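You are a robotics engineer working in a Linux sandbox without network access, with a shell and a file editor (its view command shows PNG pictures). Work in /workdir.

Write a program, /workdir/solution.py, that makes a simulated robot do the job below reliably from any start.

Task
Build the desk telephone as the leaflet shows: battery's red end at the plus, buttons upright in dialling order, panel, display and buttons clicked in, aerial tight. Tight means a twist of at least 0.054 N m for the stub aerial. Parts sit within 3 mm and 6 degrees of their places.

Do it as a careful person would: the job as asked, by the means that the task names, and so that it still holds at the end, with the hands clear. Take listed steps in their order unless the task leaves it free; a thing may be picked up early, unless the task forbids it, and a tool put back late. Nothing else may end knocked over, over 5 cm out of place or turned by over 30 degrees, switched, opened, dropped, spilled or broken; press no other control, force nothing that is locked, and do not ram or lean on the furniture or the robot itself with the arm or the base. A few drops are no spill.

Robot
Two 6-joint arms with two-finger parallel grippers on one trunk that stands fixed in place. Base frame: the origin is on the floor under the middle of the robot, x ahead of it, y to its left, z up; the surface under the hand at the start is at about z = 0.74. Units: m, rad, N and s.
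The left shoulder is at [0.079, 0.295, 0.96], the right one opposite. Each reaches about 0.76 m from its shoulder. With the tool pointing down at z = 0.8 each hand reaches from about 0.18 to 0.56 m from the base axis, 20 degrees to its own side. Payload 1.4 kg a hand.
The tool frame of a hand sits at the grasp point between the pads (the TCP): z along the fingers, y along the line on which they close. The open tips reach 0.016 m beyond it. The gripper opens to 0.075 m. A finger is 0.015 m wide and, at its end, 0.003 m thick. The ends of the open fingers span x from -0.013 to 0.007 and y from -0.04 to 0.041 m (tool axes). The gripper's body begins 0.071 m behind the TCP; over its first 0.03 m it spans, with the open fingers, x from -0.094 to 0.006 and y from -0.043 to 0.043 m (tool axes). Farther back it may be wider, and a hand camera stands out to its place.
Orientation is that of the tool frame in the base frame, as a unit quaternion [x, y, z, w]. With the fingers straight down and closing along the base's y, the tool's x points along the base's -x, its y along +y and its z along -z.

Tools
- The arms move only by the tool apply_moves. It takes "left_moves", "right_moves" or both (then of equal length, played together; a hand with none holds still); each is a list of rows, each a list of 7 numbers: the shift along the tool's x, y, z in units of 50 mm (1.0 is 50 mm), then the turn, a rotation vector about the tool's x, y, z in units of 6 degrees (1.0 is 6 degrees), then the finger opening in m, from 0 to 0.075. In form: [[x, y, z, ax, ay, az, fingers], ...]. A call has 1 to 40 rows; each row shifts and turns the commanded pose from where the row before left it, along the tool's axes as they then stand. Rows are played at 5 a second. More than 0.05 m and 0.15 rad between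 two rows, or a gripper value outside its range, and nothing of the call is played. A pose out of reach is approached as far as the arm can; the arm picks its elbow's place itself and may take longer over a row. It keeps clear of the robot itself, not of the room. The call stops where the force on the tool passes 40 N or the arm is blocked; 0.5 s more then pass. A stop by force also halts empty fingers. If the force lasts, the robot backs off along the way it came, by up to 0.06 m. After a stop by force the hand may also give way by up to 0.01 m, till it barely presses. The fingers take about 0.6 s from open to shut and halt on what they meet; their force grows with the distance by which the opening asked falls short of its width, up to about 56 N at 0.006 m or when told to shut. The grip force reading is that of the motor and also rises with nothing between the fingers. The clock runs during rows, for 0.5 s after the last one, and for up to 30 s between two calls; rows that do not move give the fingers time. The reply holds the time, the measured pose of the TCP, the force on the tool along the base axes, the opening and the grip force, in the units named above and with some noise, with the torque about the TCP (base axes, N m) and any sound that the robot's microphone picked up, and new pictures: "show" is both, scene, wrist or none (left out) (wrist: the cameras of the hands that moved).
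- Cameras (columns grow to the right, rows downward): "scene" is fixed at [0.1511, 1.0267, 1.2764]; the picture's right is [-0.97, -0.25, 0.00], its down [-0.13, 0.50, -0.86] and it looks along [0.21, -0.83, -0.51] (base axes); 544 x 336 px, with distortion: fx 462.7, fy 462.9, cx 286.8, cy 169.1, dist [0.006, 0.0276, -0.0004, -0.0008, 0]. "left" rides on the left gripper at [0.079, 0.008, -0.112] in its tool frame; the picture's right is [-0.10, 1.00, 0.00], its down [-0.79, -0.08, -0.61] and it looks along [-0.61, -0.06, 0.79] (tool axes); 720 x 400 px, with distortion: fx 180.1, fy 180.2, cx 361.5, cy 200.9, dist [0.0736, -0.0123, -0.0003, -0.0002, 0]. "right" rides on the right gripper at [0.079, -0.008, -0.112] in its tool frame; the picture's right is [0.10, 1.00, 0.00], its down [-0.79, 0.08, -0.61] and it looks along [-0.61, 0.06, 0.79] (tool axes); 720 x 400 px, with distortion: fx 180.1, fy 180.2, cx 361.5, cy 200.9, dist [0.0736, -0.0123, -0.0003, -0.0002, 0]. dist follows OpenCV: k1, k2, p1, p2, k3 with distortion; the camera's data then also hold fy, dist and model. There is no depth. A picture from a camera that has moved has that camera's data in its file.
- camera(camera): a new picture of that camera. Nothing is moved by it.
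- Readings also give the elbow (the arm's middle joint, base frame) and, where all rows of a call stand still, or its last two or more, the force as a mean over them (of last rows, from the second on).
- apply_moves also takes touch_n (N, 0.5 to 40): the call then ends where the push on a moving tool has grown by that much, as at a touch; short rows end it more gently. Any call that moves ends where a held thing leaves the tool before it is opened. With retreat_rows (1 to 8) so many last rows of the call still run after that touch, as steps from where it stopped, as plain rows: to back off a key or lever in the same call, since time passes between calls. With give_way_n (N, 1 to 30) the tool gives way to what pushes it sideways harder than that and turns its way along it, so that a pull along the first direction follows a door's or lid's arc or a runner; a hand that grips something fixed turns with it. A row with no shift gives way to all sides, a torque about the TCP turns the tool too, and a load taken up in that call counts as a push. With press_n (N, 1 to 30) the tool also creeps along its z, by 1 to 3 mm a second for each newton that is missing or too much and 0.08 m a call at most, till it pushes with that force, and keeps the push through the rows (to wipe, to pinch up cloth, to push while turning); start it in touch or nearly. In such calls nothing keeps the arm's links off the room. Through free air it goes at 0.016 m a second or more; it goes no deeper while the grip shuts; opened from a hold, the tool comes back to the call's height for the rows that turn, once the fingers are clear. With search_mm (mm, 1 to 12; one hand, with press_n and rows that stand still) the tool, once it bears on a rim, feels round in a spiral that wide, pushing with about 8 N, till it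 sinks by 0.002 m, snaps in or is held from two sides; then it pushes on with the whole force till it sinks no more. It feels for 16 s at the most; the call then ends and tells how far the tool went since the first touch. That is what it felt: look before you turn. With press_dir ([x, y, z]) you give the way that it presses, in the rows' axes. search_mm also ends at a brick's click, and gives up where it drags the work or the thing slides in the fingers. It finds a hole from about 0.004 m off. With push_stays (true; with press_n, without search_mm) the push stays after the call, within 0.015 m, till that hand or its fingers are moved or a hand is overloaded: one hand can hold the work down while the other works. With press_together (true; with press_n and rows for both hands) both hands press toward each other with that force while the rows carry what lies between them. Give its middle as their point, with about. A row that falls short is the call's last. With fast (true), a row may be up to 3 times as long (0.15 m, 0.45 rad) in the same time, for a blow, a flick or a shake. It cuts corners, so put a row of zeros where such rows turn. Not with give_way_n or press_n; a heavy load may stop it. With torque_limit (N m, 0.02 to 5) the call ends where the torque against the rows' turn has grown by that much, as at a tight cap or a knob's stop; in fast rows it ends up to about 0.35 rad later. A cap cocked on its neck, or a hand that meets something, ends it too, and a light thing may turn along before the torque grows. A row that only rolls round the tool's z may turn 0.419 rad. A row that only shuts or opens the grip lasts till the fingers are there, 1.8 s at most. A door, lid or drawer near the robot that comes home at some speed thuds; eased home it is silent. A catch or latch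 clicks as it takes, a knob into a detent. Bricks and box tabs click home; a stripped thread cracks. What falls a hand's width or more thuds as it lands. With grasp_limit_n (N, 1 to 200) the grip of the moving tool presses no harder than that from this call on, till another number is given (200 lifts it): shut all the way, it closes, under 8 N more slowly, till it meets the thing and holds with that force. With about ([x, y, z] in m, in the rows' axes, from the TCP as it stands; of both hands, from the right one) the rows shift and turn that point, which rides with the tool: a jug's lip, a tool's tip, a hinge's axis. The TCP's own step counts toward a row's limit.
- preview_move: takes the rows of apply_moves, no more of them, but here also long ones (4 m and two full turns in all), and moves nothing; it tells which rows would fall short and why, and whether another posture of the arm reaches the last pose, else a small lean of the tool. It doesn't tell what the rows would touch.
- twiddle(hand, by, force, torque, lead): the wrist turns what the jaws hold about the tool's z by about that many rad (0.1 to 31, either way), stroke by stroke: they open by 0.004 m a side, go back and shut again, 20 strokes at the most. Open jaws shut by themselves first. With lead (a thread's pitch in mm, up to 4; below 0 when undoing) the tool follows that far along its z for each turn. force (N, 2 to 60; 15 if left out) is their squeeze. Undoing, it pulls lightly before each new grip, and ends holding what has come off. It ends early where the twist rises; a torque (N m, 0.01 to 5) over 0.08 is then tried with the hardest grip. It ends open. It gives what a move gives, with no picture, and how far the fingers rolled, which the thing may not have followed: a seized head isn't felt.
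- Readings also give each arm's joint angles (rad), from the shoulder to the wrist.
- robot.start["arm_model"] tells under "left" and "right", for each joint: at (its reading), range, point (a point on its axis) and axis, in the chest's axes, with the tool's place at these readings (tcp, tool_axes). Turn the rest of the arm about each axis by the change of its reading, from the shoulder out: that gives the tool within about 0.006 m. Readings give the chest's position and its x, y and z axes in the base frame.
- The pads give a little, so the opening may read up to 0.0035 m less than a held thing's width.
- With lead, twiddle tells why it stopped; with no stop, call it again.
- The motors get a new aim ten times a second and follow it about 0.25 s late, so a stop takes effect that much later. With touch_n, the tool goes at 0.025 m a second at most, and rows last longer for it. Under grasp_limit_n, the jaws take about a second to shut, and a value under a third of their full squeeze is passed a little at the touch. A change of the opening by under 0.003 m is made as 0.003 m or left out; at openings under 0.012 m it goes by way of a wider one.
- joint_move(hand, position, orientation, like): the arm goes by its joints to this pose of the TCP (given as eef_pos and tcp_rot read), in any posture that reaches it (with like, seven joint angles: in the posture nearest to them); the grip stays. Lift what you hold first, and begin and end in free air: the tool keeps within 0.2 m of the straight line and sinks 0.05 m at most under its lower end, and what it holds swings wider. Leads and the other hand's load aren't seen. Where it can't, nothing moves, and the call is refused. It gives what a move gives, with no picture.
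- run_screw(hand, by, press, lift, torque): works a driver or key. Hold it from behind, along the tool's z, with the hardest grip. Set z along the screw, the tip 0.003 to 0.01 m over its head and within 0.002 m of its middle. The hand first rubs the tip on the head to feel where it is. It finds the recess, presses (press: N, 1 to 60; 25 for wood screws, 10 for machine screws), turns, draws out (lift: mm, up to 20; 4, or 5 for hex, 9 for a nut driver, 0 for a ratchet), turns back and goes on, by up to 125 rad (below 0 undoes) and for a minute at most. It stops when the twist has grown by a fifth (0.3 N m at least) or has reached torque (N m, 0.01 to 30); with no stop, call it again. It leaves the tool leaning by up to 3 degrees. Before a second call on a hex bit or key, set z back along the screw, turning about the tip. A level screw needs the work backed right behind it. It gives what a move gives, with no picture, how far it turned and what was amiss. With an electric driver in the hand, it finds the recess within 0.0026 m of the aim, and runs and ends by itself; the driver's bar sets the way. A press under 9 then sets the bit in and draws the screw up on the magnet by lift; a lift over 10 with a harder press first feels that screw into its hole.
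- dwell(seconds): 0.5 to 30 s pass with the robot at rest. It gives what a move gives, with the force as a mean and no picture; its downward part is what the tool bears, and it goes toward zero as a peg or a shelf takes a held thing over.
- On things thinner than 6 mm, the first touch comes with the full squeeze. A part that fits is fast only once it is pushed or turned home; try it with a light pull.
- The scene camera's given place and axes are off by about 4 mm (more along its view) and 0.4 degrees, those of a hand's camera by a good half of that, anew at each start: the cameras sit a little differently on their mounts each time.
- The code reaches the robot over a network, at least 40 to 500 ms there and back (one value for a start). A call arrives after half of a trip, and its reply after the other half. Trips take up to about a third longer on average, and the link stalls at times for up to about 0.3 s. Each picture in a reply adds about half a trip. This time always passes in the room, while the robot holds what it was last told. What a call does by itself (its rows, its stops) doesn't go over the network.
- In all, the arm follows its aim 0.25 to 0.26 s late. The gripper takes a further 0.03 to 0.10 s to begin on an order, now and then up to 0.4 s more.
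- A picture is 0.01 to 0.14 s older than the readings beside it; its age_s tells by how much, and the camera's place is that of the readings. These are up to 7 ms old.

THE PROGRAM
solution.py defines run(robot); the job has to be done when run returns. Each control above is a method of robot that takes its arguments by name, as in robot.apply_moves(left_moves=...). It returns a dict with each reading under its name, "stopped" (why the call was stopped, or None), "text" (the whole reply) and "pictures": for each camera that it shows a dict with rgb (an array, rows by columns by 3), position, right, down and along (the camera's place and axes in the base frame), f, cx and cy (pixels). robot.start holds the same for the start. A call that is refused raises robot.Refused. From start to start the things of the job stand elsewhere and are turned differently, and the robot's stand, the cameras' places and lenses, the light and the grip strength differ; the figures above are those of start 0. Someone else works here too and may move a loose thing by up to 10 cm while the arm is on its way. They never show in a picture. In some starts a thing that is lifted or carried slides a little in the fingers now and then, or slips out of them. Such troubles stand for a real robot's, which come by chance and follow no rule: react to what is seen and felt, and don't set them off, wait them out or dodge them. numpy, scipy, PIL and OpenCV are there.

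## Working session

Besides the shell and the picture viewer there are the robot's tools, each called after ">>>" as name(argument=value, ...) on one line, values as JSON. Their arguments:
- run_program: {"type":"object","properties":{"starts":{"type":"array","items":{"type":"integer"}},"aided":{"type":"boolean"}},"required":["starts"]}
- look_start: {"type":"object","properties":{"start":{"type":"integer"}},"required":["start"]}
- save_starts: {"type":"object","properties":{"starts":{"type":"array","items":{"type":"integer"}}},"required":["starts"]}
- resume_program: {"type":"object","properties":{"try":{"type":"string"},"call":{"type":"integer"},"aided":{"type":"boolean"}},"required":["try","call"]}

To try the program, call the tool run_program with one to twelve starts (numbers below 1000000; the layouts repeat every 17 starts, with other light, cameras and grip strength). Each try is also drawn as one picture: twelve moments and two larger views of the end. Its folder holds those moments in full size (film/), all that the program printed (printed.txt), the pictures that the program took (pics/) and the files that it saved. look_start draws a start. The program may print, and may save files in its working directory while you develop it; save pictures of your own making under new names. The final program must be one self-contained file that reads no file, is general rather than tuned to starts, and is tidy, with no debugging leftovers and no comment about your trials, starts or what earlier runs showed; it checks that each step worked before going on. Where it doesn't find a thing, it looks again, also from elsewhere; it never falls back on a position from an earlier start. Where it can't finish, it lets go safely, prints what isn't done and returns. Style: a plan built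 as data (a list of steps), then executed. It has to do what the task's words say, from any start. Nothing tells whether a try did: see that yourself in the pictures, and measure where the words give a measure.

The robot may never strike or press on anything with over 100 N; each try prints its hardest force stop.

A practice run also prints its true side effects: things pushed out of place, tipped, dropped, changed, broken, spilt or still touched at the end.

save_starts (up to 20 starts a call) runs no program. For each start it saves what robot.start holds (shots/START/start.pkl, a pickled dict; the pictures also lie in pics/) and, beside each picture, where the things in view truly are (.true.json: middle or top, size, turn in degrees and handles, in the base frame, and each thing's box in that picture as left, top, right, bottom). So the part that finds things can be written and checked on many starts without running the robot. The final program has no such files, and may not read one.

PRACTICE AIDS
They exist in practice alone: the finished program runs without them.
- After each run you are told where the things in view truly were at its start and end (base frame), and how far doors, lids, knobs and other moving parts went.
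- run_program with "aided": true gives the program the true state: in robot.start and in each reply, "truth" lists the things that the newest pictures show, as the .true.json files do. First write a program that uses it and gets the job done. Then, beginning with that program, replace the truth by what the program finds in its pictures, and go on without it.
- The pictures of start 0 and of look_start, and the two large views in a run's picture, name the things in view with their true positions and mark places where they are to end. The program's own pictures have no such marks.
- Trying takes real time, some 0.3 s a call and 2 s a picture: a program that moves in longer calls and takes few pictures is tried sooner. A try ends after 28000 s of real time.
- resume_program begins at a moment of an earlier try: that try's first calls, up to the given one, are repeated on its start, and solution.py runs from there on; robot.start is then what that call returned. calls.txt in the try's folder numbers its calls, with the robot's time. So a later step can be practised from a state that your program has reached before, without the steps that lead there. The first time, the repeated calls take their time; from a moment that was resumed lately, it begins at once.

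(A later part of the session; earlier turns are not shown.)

View /tmp/a.png

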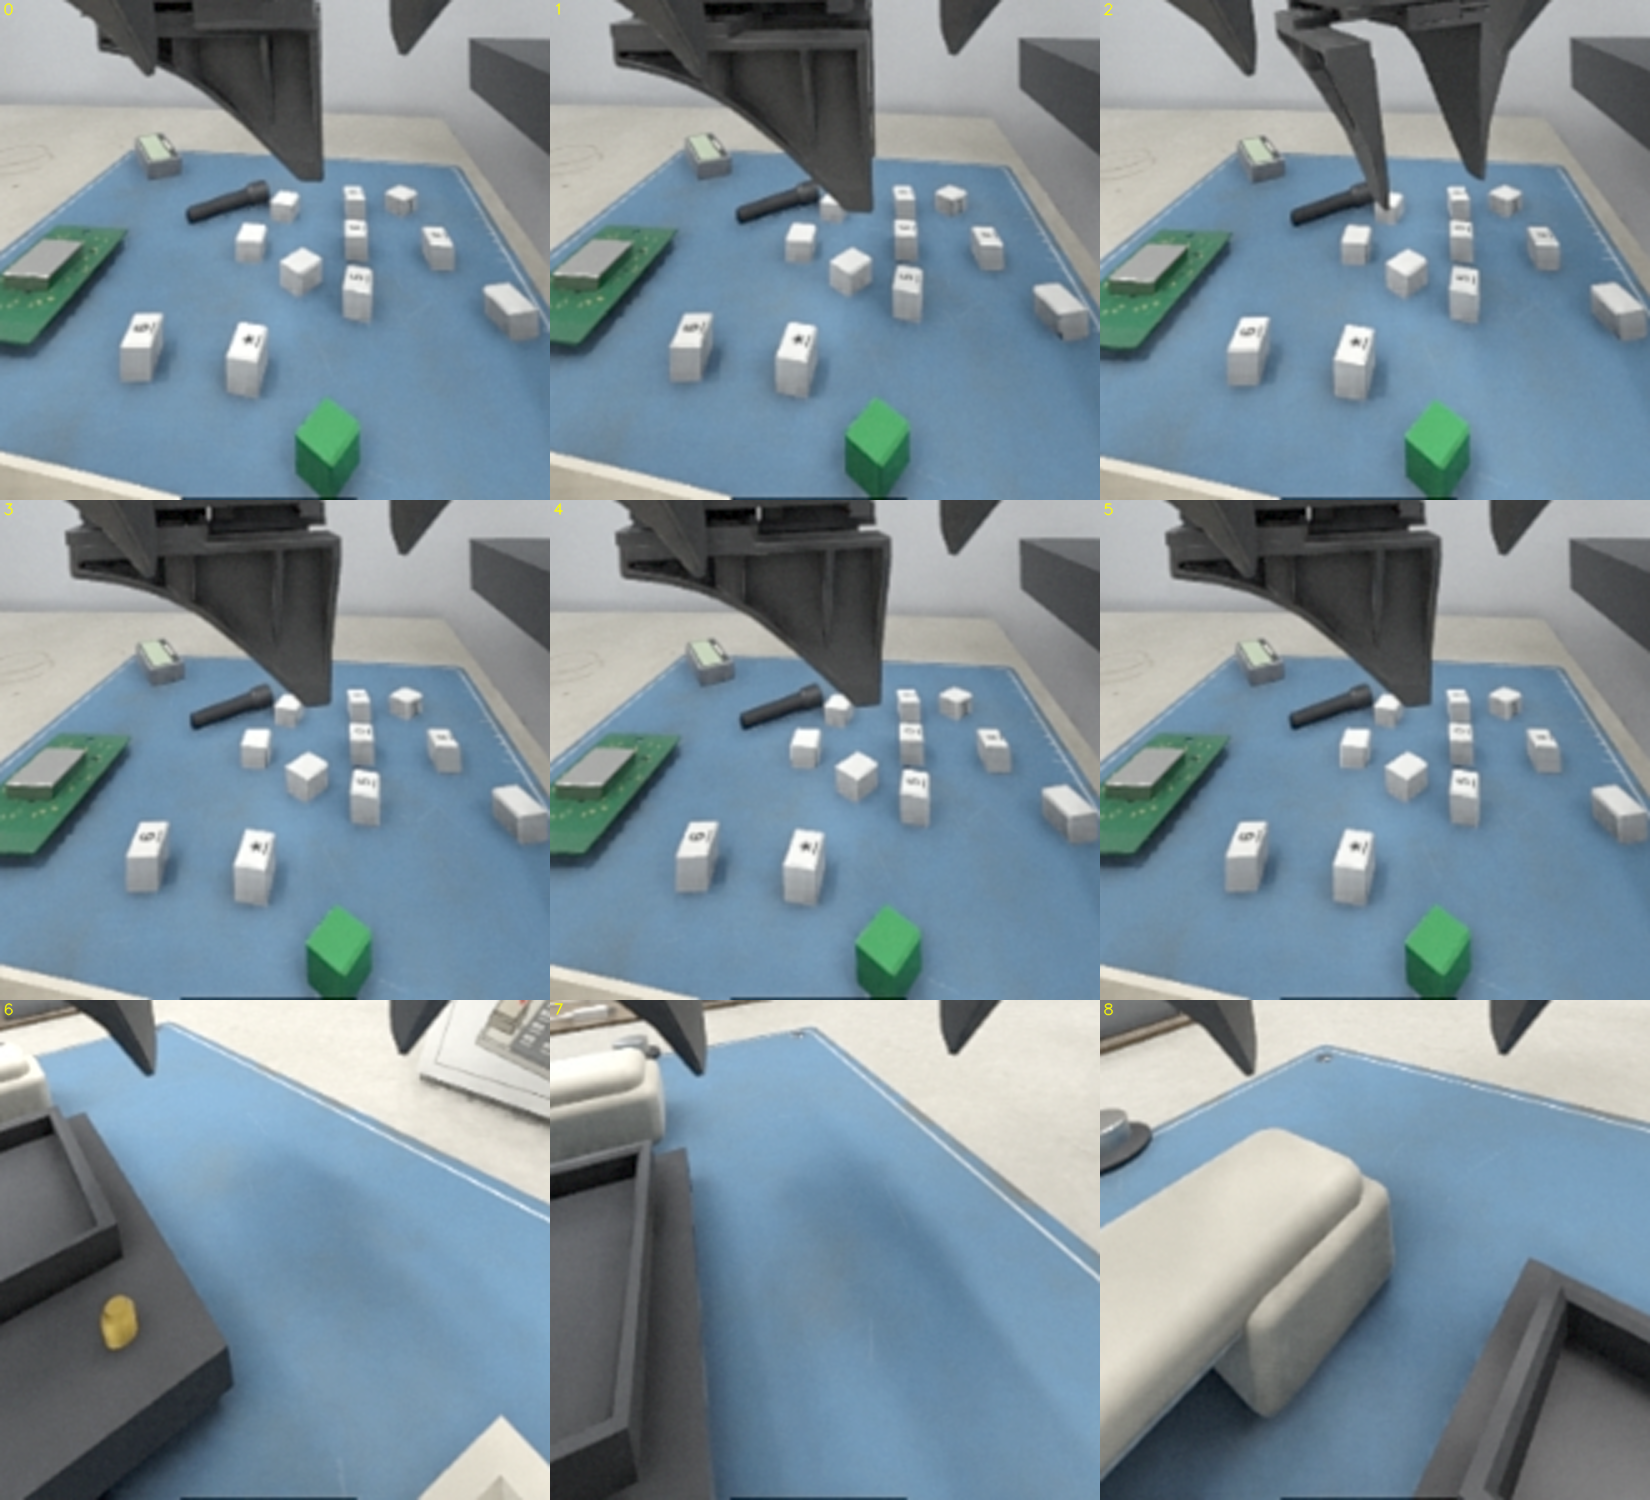

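```bash
cd /workdir; ls -la . src dev runs; cat src/a_geo.py; cat src/b_shape.py
```

```text
.:
total 44
drwxr-xr-x  8 agent agent 4096 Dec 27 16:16 .
drwxr-xr-x 22 root  root  4096 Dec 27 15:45 ..
drwxr-xr-x  2 agent agent 4096 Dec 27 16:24 dev
drwxr-xr-x  2 agent agent 4096 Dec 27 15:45 pics
drwxr-xr-x  8 agent agent 4096 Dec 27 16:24 runs
drwxr-xr-x 19 agent agent 4096 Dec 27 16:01 shots
-rw-r--r--  1 agent agent 7159 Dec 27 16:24 solution.py
drwxr-xr-x  2 agent agent 4096 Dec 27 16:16 src
drwxr-xr-x  3 agent agent 4096 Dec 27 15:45 start0
-rw-r--r--  1 agent agent  739 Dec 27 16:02 tools_truth.py

dev:
total 56
drwxr-xr-x 2 agent agent 4096 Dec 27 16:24 .
drwxr-xr-x 8 agent agent 4096 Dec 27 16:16 ..
-rw-r--r-- 1 agent agent 5917 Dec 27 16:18 ba0.py
-rw-r--r-- 1 agent agent 1183 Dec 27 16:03 ex1.py
-rw-r--r-- 1 agent agent 1633 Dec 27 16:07 ex2.py
-rw-r--r-- 1 agent agent 1793 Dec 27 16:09 ex3.py
-rw-r--r-- 1 agent agent 2199 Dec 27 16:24 ex4.py
-rw-r--r-- 1 agent agent 1318 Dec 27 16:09 exlib.py
-rw-r--r-- 1 agent agent 1450 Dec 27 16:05 kin0.py
-rw-r--r-- 1 agent agent 2424 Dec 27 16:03 lib0.py
-rw-r--r-- 1 agent agent  699 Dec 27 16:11 sheet.py
-rw-r--r-- 1 agent agent 4248 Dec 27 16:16 vis0.py

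runs:
total 32
drwxr-xr-x 8 agent agent 4096 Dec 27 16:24 .
drwxr-xr-x 8 agent agent 4096 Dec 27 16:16 ..
drwxr-xr-x 3 agent agent 4096 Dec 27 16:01 002_start1
drwxr-xr-x 4 agent agent 4096 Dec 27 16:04 003_start0
drwxr-xr-x 4 agent agent 4096 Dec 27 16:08 004_start0
drwxr-xr-x 4 agent agent 4096 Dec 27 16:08 004_start6
drwxr-xr-x 4 agent agent 4096 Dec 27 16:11 005_start0
drwxr-xr-x 4 agent agent 4096 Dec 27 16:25 006_start0

src:
total 20
drwxr-xr-x 2 agent agent 4096 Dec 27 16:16 .
drwxr-xr-x 8 agent agent 4096 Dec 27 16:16 ..
-rw-r--r-- 1 agent agent 1648 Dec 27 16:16 a_geo.py
-rw-r--r-- 1 agent agent 5307 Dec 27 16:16 b_shape.py
import itertools
import re

import cv2
import numpy as np
from scipy.spatial import ConvexHull
from scipy.spatial.transform import Rotation

MM = 0.001
DEG = np.pi / 180
UP = np.array([0.0, 0.0, 1.0])


# ---------------------------------------------------------------- poses (4 x 4 matrices)

def unit(v):
    return v / (np.linalg.norm(v, axis=-1, keepdims=True) + 1e-12)


def rotation(vector):
    return cv2.Rodrigues(np.asarray(vector, float))[0]


def rotvec(matrix):
    return Rotation.from_matrix(matrix[:3, :3]).as_rotvec()


def pose(position=(0, 0, 0), turn=None):
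    T = np.eye(4)
    T[:3, 3] = position
    if turn is not None:
        T[:3, :3] = turn
    return T


def shift(x=0.0, y=0.0, z=0.0):
    return pose((x, y, z))


def spin(axis, degrees):
    return pose(turn=rotation(np.eye(3)["xyz".index(axis)] * degrees * DEG))


def flat_pose(x, y, z, yaw):
    return shift(x, y, z) @ spin("z", yaw)


def inverse(T):
    return pose(-T[:3, :3].T @ T[:3, 3], T[:3, :3].T)


def apply(T, points):
    return np.asarray(points, float) @ T[:3, :3].T + T[:3, 3]


def nudge(T, d):
    """T shifted by d[:3] and turned by d[3:] about its own origin, both in the outer axes."""
    return pose(T[:3, 3] + d[:3], rotation(d[3:]) @ T[:3, :3])


def gap(A, B):
    """The nudge that takes B to A."""
    return np.r_[A[:3, 3] - B[:3, 3], rotvec(A[:3, :3] @ B[:3, :3].T)]


def yaw_of(T):
    return np.degrees(np.arctan2(T[1, 0], T[0, 0]))


def wrap(degrees, period=360.0):
    return (degrees + period / 2) % period - period / 2


def angle_between(a, b):
    return np.degrees(np.arccos(np.clip(np.dot(unit(a), unit(b)), -1, 1)))


# ---------------------------------------------------------------- shapes (built in mm, kept in m)

SHARP, HOLLOW, ROUND = 0, 1, 2


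class Shape:
    """A thing as the edges that a camera sees on it and the convex solids that hide what is behind."""

    def __init__(self, spacing=3.0):
        self.spacing = spacing
        self.rows = []
        self.solids = []
        self.corners = []

    def edge(self, a, b, normal_a, normal_b, kind=SHARP, weight=1.0):
        a, b = np.array(a, float), np.array(b, float)
        length = np.linalg.norm(b - a)
        count = max(1, int(round(length / self.spacing)))
        margin = min(1.0, 0.25 * length) / length
        for f in margin + (1 - 2 * margin) * (np.arange(count) + 0.5) / count:
            self.rows.append(np.r_[(a + f * (b - a)) * MM, unit(b - a), unit(np.array(normal_a, float)),
                                   unit(np.array(normal_b, float)), kind, weight])

    def solid(self, points, edges=True, smooth=0.0, foot=1.0, weight=1.0):
        """A convex solid. Creases under `smooth` degrees show only in outline; `foot` weighs the lowest edges."""
        points = np.array(points, float)
        hull = ConvexHull(points)
        planes = np.unique(np.round(hull.equations, 5), axis=0)
        self.solids.append(planes * [1, 1, 1, MM])
        self.corners.append(points[hull.vertices] * MM)
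        if not edges:
            return
        lowest = points[:, 2].min() + 1e-6
        for i, (face, neighbours) in enumerate(zip(hull.simplices, hull.neighbors)):
            for k, j in enumerate(neighbours):
                crease = angle_between(hull.equations[i, :3], hull.equations[j, :3])
                a, b = points[np.delete(face, k)]
                share = weight * (foot if max(a[2], b[2]) < lowest else 1.0)
                if j > i and crease > 0.5 and share > 0:
                    self.edge(a, b, hull.equations[i, :3], hull.equations[j, :3],
                              ROUND if crease < smooth else SHARP, share)

    def box(self, x0, x1, y0, y1, z0, z1, **style):
        self.solid(list(itertools.product((x0, x1), (y0, y1), (z0, z1))), **style)

    def lathe(self, x, y, profile, sides=16, **style):
        self.solid([(*p, z) for r, z in profile for p in circle(x, y, r, sides)], smooth=400 / sides, **style)

    def rounded(self, x0, x1, y0, y1, z0, z1, r, **style):
        turns = np.radians([0, 30, 60, 90])
        ball = [(np.cos(a) * np.cos(b), np.sin(a) * np.cos(b), np.sin(b)) for a in turns for b in turns]
        points = [(x + sx * r * u, y + sy * r * v, z + sz * r * w) for u, v, w in ball
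                  for x, sx in ((x0 + r, -1), (x1 - r, 1)) for y, sy in ((y0 + r, -1), (y1 - r, 1))
                  for z, sz in ((z0 + r, -1), (z1 - r, 1))]
        self.solid(np.unique(np.round(points, 6), axis=0), smooth=60, **style)

    def loop(self, outline, z, before, after, kind=SHARP, weight=1.0):
        """Edges round an outline; the two faces' normals are given as (outward, upward)."""
        for a, b in zip(outline, np.roll(outline, -1, axis=0)):
            out = unit(np.array([b[1] - a[1], a[0] - b[0], 0.0]))
            self.edge((*a, z), (*b, z), before[0] * out + before[1] * UP, after[0] * out + after[1] * UP,
                      kind, weight)

    def mark(self, outline, z, weight=1.0):
        self.loop(outline, z, (0, 1), (0, 1), weight=weight)

    def pocket(self, x, y, width, length, top, chamfer, weight=1.0):
        self.loop(rectangle(x, y, width + 2 * chamfer, length + 2 * chamfer), top, (0, 1), (-1, 1), weight=weight)
        self.loop(rectangle(x, y, width, length), top - chamfer, (-1, 1), (-1, 1), weight=weight)

    def done(self):
        rows = np.array(self.rows).reshape(-1, 14)
        self.points, self.tangents, self.normal_a, self.normal_b = (rows[:, i:i + 3] for i in (0, 3, 6, 9))
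        self.kind, self.weight = rows[:, 12], rows[:, 13]
        return self

    def facing(self, eye):
        """Which edge points face an eye that is given in the shape's own frame."""
        sight = unit(eye - self.points)
        a, b = (sight * self.normal_a).sum(1), (sight * self.normal_b).sum(1)
        return np.select([self.kind == SHARP, self.kind == HOLLOW],
                         [np.maximum(a, b) > 0.03, np.minimum(a, b) > 0.03], a * b < 0)

    def hides(self, eye, points, grow=-0.15 * MM):
        """Which of the points lie behind the shape for that eye."""
        hidden = np.zeros(len(points), bool)
        for planes in self.solids:
            at_eye = planes[:, :3] @ eye + planes[:, 3] - grow
            at_point = points @ planes[:, :3].T + planes[:, 3] - grow
            with np.errstate(divide="ignore", invalid="ignore"):
                crossing = at_eye / (at_eye - at_point)
            enter = np.where(at_eye > 0, np.where(at_point < 0, crossing, 2.0), 0.0).max(1)
            leave = np.where((at_eye <= 0) & (at_point > 0), crossing, 1.0).min(1)
            hidden |= enter < leave
        return hidden


def rectangle(x, y, width, length):
    return np.array([(-1, -1), (1, -1), (1, 1), (-1, 1)]) * [width / 2, length / 2] + [x, y]


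def circle(x, y, radius, sides=16):
    turns = (np.arange(sides) + 0.5) * 2 * np.pi / sides
    return np.c_[x + radius * np.cos(turns), y + radius * np.sin(turns)]
```

```bash
cd /workdir/dev; cat lib0.py kin0.py exlib.py vis0.py ba0.py sheet.py
```

```text
import pickle, time, os
import numpy as np, cv2
from scipy.spatial.transform import Rotation as Rot
np.set_printoptions(precision=4, suppress=True, linewidth=160)
DOWN = np.diag([-1.0, 1.0, -1.0])
def rz(a): return Rot.from_euler('z', a, degrees=True).as_matrix()
def ry(a): return Rot.from_euler('y', a, degrees=True).as_matrix()
def rx(a): return Rot.from_euler('x', a, degrees=True).as_matrix()
def ori(yaw=0, pitch=0, roll=0):
    "pitch>0: fingers point forward (camera goes low)"
    return rz(yaw) @ ry(-pitch) @ rx(roll) @ DOWN
LOG = []
class Arm:
    def __init__(s, robot, side):
        s.robot, s.side = robot, side
        s.read(robot.start); s.sync(); s.grip = min(0.075, s.width)
    def read(s, r):
        s.r = r
        s.p = np.array(r[s.side + '_eef_pos']); s.R = Rot.from_quat(r[s.side + '_tcp_rot']).as_matrix()
        s.width = r[s.side + '_width']; s.q = np.array(r[s.side + '_joint angles']); s.F = np.array(r[s.side+'_force'])
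    def sync(s): s.cp, s.cR = s.p.copy(), s.R.copy()
    def rows(s, p, R, grip=None, step=0.045, turn=0.14, hold=0):
        if grip is not None: s.grip = grip
        rv = Rot.from_matrix(s.cR.T @ R).as_rotvec()
        n = int(max(1, np.ceil(np.linalg.norm(p - s.cp) / step), np.ceil(np.linalg.norm(rv) / turn)))
        d = (p - s.cp) / n; out = []; Rk = s.cR
        dR = Rot.from_rotvec(rv / n).as_matrix()
        for i in range(n):
            out.append(list(Rk.T @ d / 0.05) + list(rv / n / np.radians(6)) + [s.grip]); Rk = Rk @ dR
        s.cp, s.cR = np.array(p, float), R
        return [[float(v) for v in r] for r in out] + [[0] * 6 + [s.grip]] * hold
    def go(s, p, R, grip=None, show='none', step=0.045, turn=0.14, hold=0, tag='', sync=False, **kw):
        if sync: s.sync()
        rows = s.rows(np.array(p, float), R, grip, step, turn, hold)
        t0 = time.time()
        while rows:
            part, rows = rows[:40], rows[40:]
            if show != 'none' and not rows: kw['show'] = show
            r = s.robot.apply_moves(**{s.side + '_moves': part}, **kw)
        s.read(r); LOG.append((tag, s.side, s.cp.copy(), s.cR.copy(), r))
        print(tag, s.side, 't=%.1f' % r['t'], 'real %.1f' % (time.time() - t0), 'cmd', s.cp, 'err mm', (s.p - s.cp) * 1e3, 'deg', np.degrees(Rot.from_matrix(s.R @ s.cR.T).as_rotvec()), 'w', s.width, 'F', s.F, 'q', s.q, r['stopped'])
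        return r
def dump():
    pickle.dump(LOG, open('log.pkl', 'wb'))
class Chain:
    def __init__(s, model, chest):
        idx = [0, 1, 3, 4, 5, 6]
        s.idx = idx
        s.at = np.array(model['at'])[idx]; s.lo, s.hi = np.array(model['range'])[idx].T
        s.point = np.array(model['point'])[idx] + chest
        a = np.array(model['axis'], float)[idx]; s.axis = a / np.linalg.norm(a, axis=1)[:, None]
        s.tcp = np.array(model['tcp']) + chest
        s.axes = Rot.from_matrix(np.array(model['tool_axes']).T).as_matrix()
    def fk(s, q, jac=False):
        Rm, t = np.eye(3), np.zeros(3); P, A = [], []
        for pt, ax, d in zip(s.point, s.axis, q - s.at):
            P.append(Rm @ pt + t); A.append(Rm @ ax)
            Rj = cv2.Rodrigues(ax * d)[0]
            t = t + Rm @ (pt - Rj @ pt); Rm = Rm @ Rj
        p, R = Rm @ s.tcp + t, Rm @ s.axes
        if not jac: return p, R
        A = np.array(A)
        return p, R, np.vstack([np.cross(A, p - np.array(P)).T, A.T])
    def ik(s, p, R, q, margin=0.0):
        q = q.copy()
        for i in range(60):
            pp, RR, J = s.fk(q, True)
            e = np.r_[p - pp, cv2.Rodrigues(R @ RR.T)[0].ravel()]
            if np.abs(e).max() < 2e-5: return q, True
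            W = np.array([1, 1, 1, .3, .3, .3]); Jw = J * W[:, None]
            dq = np.linalg.solve(Jw.T @ Jw + 2e-5 * np.eye(6), Jw.T @ (e * W))
            dq *= min(1, 0.4 / np.abs(dq).max())
            q = np.clip(q + dq, s.lo + margin, s.hi - margin)
        return q, False
def quat(R): return [float(v) for v in Rot.from_matrix(R).as_quat()]
CAM = {'left': np.array([0.079, 0.008, -0.112]), 'right': np.array([0.079, -0.008, -0.112])}
def setup(robot):
    A = {}
    for s in ('left', 'right'):
        A[s] = Arm(robot, s); A[s].C = Chain(robot.start['arm_model'][s], np.array(robot.start['chest position']))
    return A['left'], A['right']
def jm(A, p, Rm, tag='jm'):
    r = A.robot.joint_move(hand=A.side, position=[float(v) for v in p], orientation=quat(Rm))
    A.read(r); A.cp, A.cR = np.array(p, float), Rm
    return r
def reach(A, p, Rm):
    q = A.q[A.C.idx]; rv = Rot.from_matrix(A.cR.T @ Rm).as_rotvec()
    for f in np.linspace(0.1, 1, 10):
        q, ok = A.C.ik(A.cp + f * (p - A.cp), A.cR @ Rot.from_rotvec(rv * f).as_matrix(), q, 0.06)
        if not ok: return False
    return True
def view(A, target, yaw, pitch, z, ang, tag, grip=None):
    "ang: angle of the line of sight from the tool's z toward the fingers"
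    Rm = ori(yaw, pitch)
    d = Rm @ np.array([-np.sin(np.radians(ang)), 0, np.cos(np.radians(ang))])
    cz = z + (Rm @ CAM[A.side])[2]
    c = np.array(target) - d * (target[2] - cz) / d[2]
    p = c - Rm @ CAM[A.side]
    if not reach(A, p, Rm):
        print('skip', tag, yaw, pitch); return
    A.go(p, Rm, grip=grip, show='wrist', hold=5, tag=tag)
import sys,pickle
sys.path.insert(0,'/workdir/dev')
for f in ('a_geo','b_shape'): exec(open(f'/workdir/src/{f}.py').read())
from sheet import *
np.set_printoptions(precision=3, suppress=True, linewidth=170)
class V:
    def __init__(s,r,side):
        p=r['pictures'][side]; s.r=r; s.side=side
        s.rgb=p['rgb']; s.f=np.array([p['f'],p['fy']]); s.c=np.array([p['cx'],p['cy']]); s.dist=np.array(p['dist'])
        s.T0=pose(p['position'],Rotation.from_matrix(np.array([p['right'],p['down'],p['along']]).T).as_matrix()); s.T=s.T0.copy()
        s.img=cv2.GaussianBlur(s.rgb.astype(np.float32),(0,0),0.6)
        s.mask=np.zeros(s.rgb.shape[:2],np.uint8)
        if side!='scene':
            s.q=np.array(r[side+'_joint angles'])[[0,1,3,4,5,6]]; s.w=r[side+'_width']
            s.tool=pose(r[side+'_eef_pos'],Rotation.from_quat(r[side+'_tcp_rot']).as_matrix())
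    def proj(s,P):
        z=np.maximum(P[...,2:],1e-3); x=P[...,:2]/z; r2=np.minimum((x*x).sum(-1,keepdims=True),6); k1,k2,p1,p2,k3=s.dist
        xy=x[...,:1]*x[...,1:]
        d=x*(1+r2*(k1+r2*(k2+r2*k3)))+np.concatenate([2*p1*xy+p2*(r2+2*x[...,:1]**2),p1*(r2+2*x[...,1:]**2)+2*p2*xy],-1)
        return d*s.f+s.c
    def px(s,P): return s.proj(apply(inverse(s.T),P))
    def ray(s,uv):
        K=np.array([[s.f[0],0,s.c[0]],[0,s.f[1],s.c[1]],[0,0,1]])
        p=cv2.undistortPointsIter(np.array(uv,float).reshape(-1,1,2),K,s.dist,None,None,(3,30,1e-6))[:,0]
        return unit(np.c_[p,np.ones(len(p))])
    def rect(s,T,x0,x1,y0,y1,z,res):
        X,Y=np.meshgrid(np.arange(x0,x1,res),np.arange(y1,y0,-res))
        uv=s.px(apply(T,np.dstack([X,Y,np.full_like(X,z)])*MM)).astype(np.float32)
        return cv2.remap(s.rgb,uv,None,cv2.INTER_CUBIC)
    def visible(s,S,T,others=()):
        eye=apply(inverse(T),s.T[:3,3]); i=np.nonzero(S.facing(eye))[0]
        P=apply(T,S.points[i]); Pc=apply(inverse(s.T),P); uv=s.proj(Pc); h,w=s.mask.shape
        ok=(Pc[:,2]>0.01)&(uv>4).all(1)&(uv<[w-5,h-5]).all(1)
        i,P,uv=i[ok],P[ok],uv[ok]
        ok=(s.mask[uv[:,1].astype(int),uv[:,0].astype(int)]==0)&~S.hides(eye,S.points[i])
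        for So,To in others: ok&=~So.hides(apply(inverse(To),s.T[:3,3]),apply(inverse(To),P),1*MM)
        return i[ok]
    def match(s,S,T,i,reach,sig):
        P=apply(T,S.points[i]); uv=s.px(P); t=unit(s.px(P+S.tangents[i]@T[:3,:3].T*1e-4)-uv); n=t[:,::-1]*[-1,1]
        o=np.arange(-reach-1,reach+1.01,0.5)
        g=uv[:,None]+o[None,:,None]*n[:,None]
        pr=sum(cv2.remap(s.img,(g+k*t[:,None]).astype(np.float32),None,cv2.INTER_CUBIC) for k in(-1,0,1))/3
        d=np.linalg.norm(pr[:,2:]-pr[:,:-2],axis=2); lum=pr[:,1:-1].mean(2)
        c=d[:,1:-1]; pk=(c>d[:,:-2])&(c>=d[:,2:])
        sub=np.clip(0.5*(d[:,:-2]-d[:,2:])/np.minimum(d[:,:-2]-2*c+d[:,2:],-1e-6),-.5,.5)*0.5
        pos=o[2:-2]+sub; st=c/(4+0.05*lum[:,1:-1]); st=pk*st**2/(1+st**2)*(1+0.15*np.log1p(st))
        sc=st*np.exp(-0.5*(pos/sig)**2); k=sc.argmax(1); a=np.arange(len(k))
        return uv+n*pos[a,k][:,None],n,st[a,k]*S.weight[i],pos[a,k]
    def fitcam(s,items,sched=(8,5,3,2,1.5,1.2,1.2)):
        for sig in sched:
            M=[]
            for k,(S,T) in enumerate(items):
                i=s.visible(S,T,items[:k]+items[k+1:])
                if len(i): M.append((apply(T,S.points[i]),)+s.match(S,T,i,np.ceil(2*sig),sig))
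            P,tg,n,w,_=[np.concatenate(x) for x in zip(*M)]
            for it in range(4):
                f=lambda d:((s.proj(apply(inverse(nudge(s.T,d)),P))-tg)*n).sum(1)
                r=f(np.zeros(6)); J=np.array([(f(e*1e-5)-r)/1e-5 for e in np.eye(6)]).T
                W=w/(1+(r/(0.4*sig))**2)**2
                H=J.T@(J*W[:,None]); s.T=nudge(s.T,-np.linalg.solve(H+np.eye(6)*[1e4,1e4,1e4,1e3,1e3,1e3],J.T@(W*r)))
        s.H=H
        return (w*np.exp(-0.5*(r/0.7)**2)).sum()/len(w),len(w)
    def draw(s,items,z=2,crop=None):
        im=cv2.resize(s.rgb,None,fx=z,fy=z,interpolation=cv2.INTER_CUBIC)
        for k,(S,T) in enumerate(items):
            i=s.visible(S,T,items[:k]+items[k+1:])
            for u in (s.px(apply(T,S.points[i]))+0.5)*z-0.5: cv2.circle(im,(int(u[0]*16),int(u[1]*16)),12,(255,0,0),-1,cv2.LINE_AA,4)
        if crop: im=im[crop[2]*z:crop[3]*z,crop[0]*z:crop[1]*z]
        return im[::-1,::-1]
exec(open('/workdir/dev/vis0.py').read())
from scipy.spatial import cKDTree
class Obj:
    def __init__(s,build,par,T,free='xya',fixed=()):
        s.build,s.par,s.T,s.free,s.fixed=build,dict(par),T,free,fixed; s.make()
    def make(s):
        s.S=s.build(**s.par); s.keys=[k for k in s.par if k not in s.fixed]; s.D=[]
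        for k in s.keys:
            p=dict(s.par);p[k]+=2e-3;S2=s.build(**p)
            d,j=cKDTree(np.c_[S2.points,np.abs(S2.tangents)*1e-3,(S2.normal_a+S2.normal_b)*1e-3]).query(np.c_[s.S.points,np.abs(s.S.tangents)*1e-3,(s.S.normal_a+s.S.normal_b)*1e-3])
            s.D.append((S2.points[j]-s.S.points)/2e-3*(d<5e-5)[:,None])
        s.D=np.array(s.D).reshape(len(s.keys),len(s.S.points),3)
def ba(Vs,objs,sig,cams=True,maxd=0.3,occ=(),prior=None):
    n=sum(len(o.keys)+len(o.free) for o in objs); H=np.zeros((n,n)); g=np.zeros(n); back=[]; tot=[]
    for v in Vs:
        Js,Jc,rs,Ws=[],[],[],[]; o0=0
        for k,o in enumerate(objs):
            i=v.visible(o.S,o.T,[(x.S,x.T) for x in objs if x is not o]+list(occ)); m=len(o.keys)+len(o.free)
            i=i[np.linalg.norm(apply(o.T,o.S.points[i])-v.T[:3,3],axis=1)<maxd]
            if len(i):
                tg,nn,w,pos=v.match(o.S,o.T,i,np.ceil(2*sig),sig); P=apply(o.T,o.S.points[i]); uv=v.px(P)
                G=np.array([((v.px(P+e*1e-6)-uv)*nn).sum(1)/1e-6 for e in np.eye(3)]).T
                J=np.zeros((len(i),n)); J[:,o0:o0+len(o.keys)]=np.einsum('kni,ni->nk',o.D[:,i]@o.T[:3,:3].T,G)
                cr=np.cross(P-o.T[:3,3],G)
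                for a,c in enumerate(o.free): J[:,o0+len(o.keys)+a]=G[:,'xyz'.index(c)]*MM if c in 'xyz' else cr[:,'rpa'.index(c)]*DEG
                Js.append(J); Jc.append(-np.c_[G*MM,np.cross(P-v.T[:3,3],G)*DEG]); rs.append(-pos); Ws.append(w/(1+(pos/(0.5*sig))**2)**2)
            o0+=m
        if not Js: back.append(None); continue
        J,C,r,W=map(np.concatenate,(Js,Jc,rs,Ws)); A=np.linalg.inv(C.T@(C*W[:,None])+np.eye(6)*(.02 if cams else 1e9)); Bm=C.T@(J*W[:,None]); c=C.T@(W*r)
        H+=J.T@(J*W[:,None])-Bm.T@A@Bm; g+=J.T@(W*r)-Bm.T@A@c; back.append((A,Bm,c)); tot.append((np.sqrt((W*r*r).sum()/W.sum()),W.mean())); v.H=C.T@(C*W[:,None])
    d=-np.linalg.solve(H+np.eye(n)*.3,g); sd=np.sqrt(np.diag(np.linalg.inv(H+np.eye(n)*1e-3)))*0.5
    for v,b in zip(Vs,back):
        if b: v.T=nudge(v.T,-b[0]@(b[2]+b[1]@d)*np.repeat([MM,DEG],3))
    o0=0
    for o in objs:
        o.sd={}
        for k in o.keys: o.par[k]+=d[o0]; o.sd[k]=sd[o0]; o0+=1
        e=np.zeros(6)
        for c in o.free: e['xyzrpa'.index(c)]=d[o0]*(MM if c in 'xyz' else DEG); o0+=1
        o.T=nudge(o.T,e); o.make()
    return np.array(tot)
def show(o): print(' '.join('%s=%.2f(%.2f)'%(k,o.par[k],o.sd[k]) for k in o.keys),'| T',o.T[:3,3]*1e3,yaw_of(o.T))
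def ring(S,x,y,w,l,t,z0,z1,**kw):
    S.box(x-w/2-t,x-w/2,y-l/2-t,y+l/2+t,z0,z1,**kw);S.box(x+w/2,x+w/2+t,y-l/2-t,y+l/2+t,z0,z1,**kw)
    S.box(x-w/2,x+w/2,y-l/2-t,y-l/2,z0,z1,**kw);S.box(x-w/2,x+w/2,y+l/2,y+l/2+t,z0,z1,**kw)
def base(H,cx0,cx1,cy,fz,kx,ky,kw,kl,kc,kd,bx,by,bw,bl,bz,biw,bil,sx,sy,sw,sz,sr,px0,px1,py0,py1,pr,pz,nx0,nx1,ny,nr,nz,ux):
    S=Shape(3.07)
    S.loop(rectangle(0,0,190,180),H,(0,1),(1,0)); S.loop(rectangle(0,0,190,180),0,(1,0),(1,0),weight=0.01)
    for x,y in rectangle(0,0,190,180): S.edge((x,y,0),(x,y,H),(np.sign(x),0,0),(0,np.sign(y),0))
    S.loop(rectangle((cx0+cx1)/2,0,cx1-cx0,2*cy),H,(0,1),(-1,0)); S.loop(rectangle((cx0+cx1)/2,0,cx1-cx0,2*cy),fz,(0,1),(-1,0),HOLLOW,.5)
    ring(S,(cx0+cx1)/2,0,cx1-cx0,2*cy,2.9,0,H,edges=False); S.box(-95,cx0,-30,30,0,H,edges=False);S.box(-95,cx0,-90,90,0,H-kd,edges=False)
    for s in(-1,1):
        S.pocket(kx,s*ky,kw,kl,H,kc); ring(S,kx,s*ky,kw,kl,3,0,H-kc,edges=False);ring(S,kx,s*ky,kw+2*kc,kl+2*kc,2,0,H,edges=False)
        S.loop(rectangle(kx,s*ky,kw,kl),H-kd,(0,1),(-1,0),HOLLOW,.5)
    S.box(bx-bw/2,bx+bw/2,by-bl/2,by+bl/2,fz,fz+.1,edges=False); S.loop(rectangle(bx,by,bw,bl),bz,(0,1),(1,0)); S.loop(rectangle(bx,by,biw,bil),bz-1.2,(-1,1),(-1,1))
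    S.loop(rectangle(sx,sy,sw,sw),sz,(0,1),(1,0)); S.loop(circle(sx,sy,sr,32),sz,(0,1),(-1,1))
    for x in(px0,px1):
        for y in (py0,py1): S.lathe(x,y,[(pr,fz),(pr,pz)],foot=0)
    for x in (nx0,nx1): S.lathe(x,ny,[(nr,fz),(nr,nz-2),(nr*.4,nz)],foot=0,sides=12)
    for s in(-1,1):
        for a,b in((1.1,5.1),(-5.1,-1.1)):
            S.edge((ux+a,by+s*1.1,fz+.2),(ux+b,by+s*1.1,fz+.2),UP,UP); S.edge((ux+s*1.1,by+a,fz+.2),(ux+s*1.1,by+b,fz+.2),UP,UP)
    return S.done()
BP=dict(H=24,cx0=-34,cx1=92,cy=87,fz=4,kx=-65.3,ky=59,kw=45,kl=45,kc=2,kd=7,bx=2,by=-42,bw=53,bl=38,bz=8,biw=47,bil=33,sx=58,sy=-42,sw=44,sz=8,sr=19,px0=-12,px1=72,py0=23,py1=65,pr=4,pz=7,nx0=-14,nx1=74,ny=44,nr=2,nz=14,ux=16)
def panel(H,z0,x0,dx,y0,dy,pw,pl,pc,pd,fx,fy,fw,fl,fz,fiw,fil,tx,ty,tr,tz,gx0,gx1):
    S=Shape(3.07); S.loop(rectangle(0,0,132,180),H,(0,1),(1,0)); S.loop(rectangle(0,0,132,180),z0,(1,0),(1,0),weight=.3); S.box(-66,66,-90,90,z0,H-pd,edges=False)
    for r in range(4):
        for c in range(3+(r==0)):
            S.pocket(x0+c*dx,y0-r*dy,pw,pl,H,pc); S.loop(rectangle(x0+c*dx,y0-r*dy,pw,pl),H-pd,(0,1),(-1,0),HOLLOW,.5)
    for r in range(-1,4): S.box(-66,66,y0-(r+1)*dy+pl/2,y0-r*dy-pl/2,z0,H-pc,edges=False) if r<3 else S.box(-66,66,-90,y0-r*dy-pl/2,z0,H-pc,edges=False)
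    for c in range(-1,4): S.box(max(-66,x0+c*dx+pw/2),min(66,x0+(c+1)*dx-pw/2),-90,90,z0,H-pc,edges=False)
    S.loop(rectangle(fx,fy,fw,fl),fz,(0,1),(1,0)); S.loop(rectangle(fx,fy,fw,fl),H,(0,1),(1,0),HOLLOW,.5); S.loop(rectangle(fx,fy,fiw,fil),fz-1.3,(-1,1),(-1,1)); S.loop(rectangle(fx,fy,fiw,fil),H,(0,1),(-1,0),HOLLOW,.5)
    ring(S,fx,fy,fiw,fil,(fw-fiw)/2-.1,H,fz-.8,edges=False)
    S.lathe(tx,ty,[(tr,H),(tr,tz-1),(tr-1,tz)],sides=12)
    return S.done()
PP=dict(H=15,z0=6,x0=-50,dx=32,y0=14,dy=27,pw=20.6,pl=14.6,pc=1.3,pd=7,fx=-13,fy=61,fw=87,fl=39,fz=22,fiw=80.6,fil=32.6,tx=50,ty=73,tr=3,tz=23,gx0=40,gx1=57)
import pickle,cv2,numpy as np
def pics(run):
    out=[]
    for tag,side,cp,cR,r in pickle.load(open(f'/workdir/runs/{run}/log.pkl','rb')):
        if side in r.get('pictures',{}): out.append((tag,side,r))
    return out
def sheet(ims,cols,path,labels=None):
    h=max(i.shape[0] for i in ims);w=max(i.shape[1] for i in ims)
    rows=-(-len(ims)//cols);S=np.zeros((rows*h,cols*w,3),np.uint8)
    for k,i in enumerate(ims):
        i=np.ascontiguousarray(i[...,::-1] if i.ndim==3 else np.dstack([i]*3))
        if labels is not None: cv2.putText(i,str(labels[k]),(3,14),0,0.5,(0,255,255),1,cv2.LINE_AA)
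        S[k//cols*h:k//cols*h+i.shape[0],k%cols*w:k%cols*w+i.shape[1]]=i
    cv2.imwrite(path,S)
```

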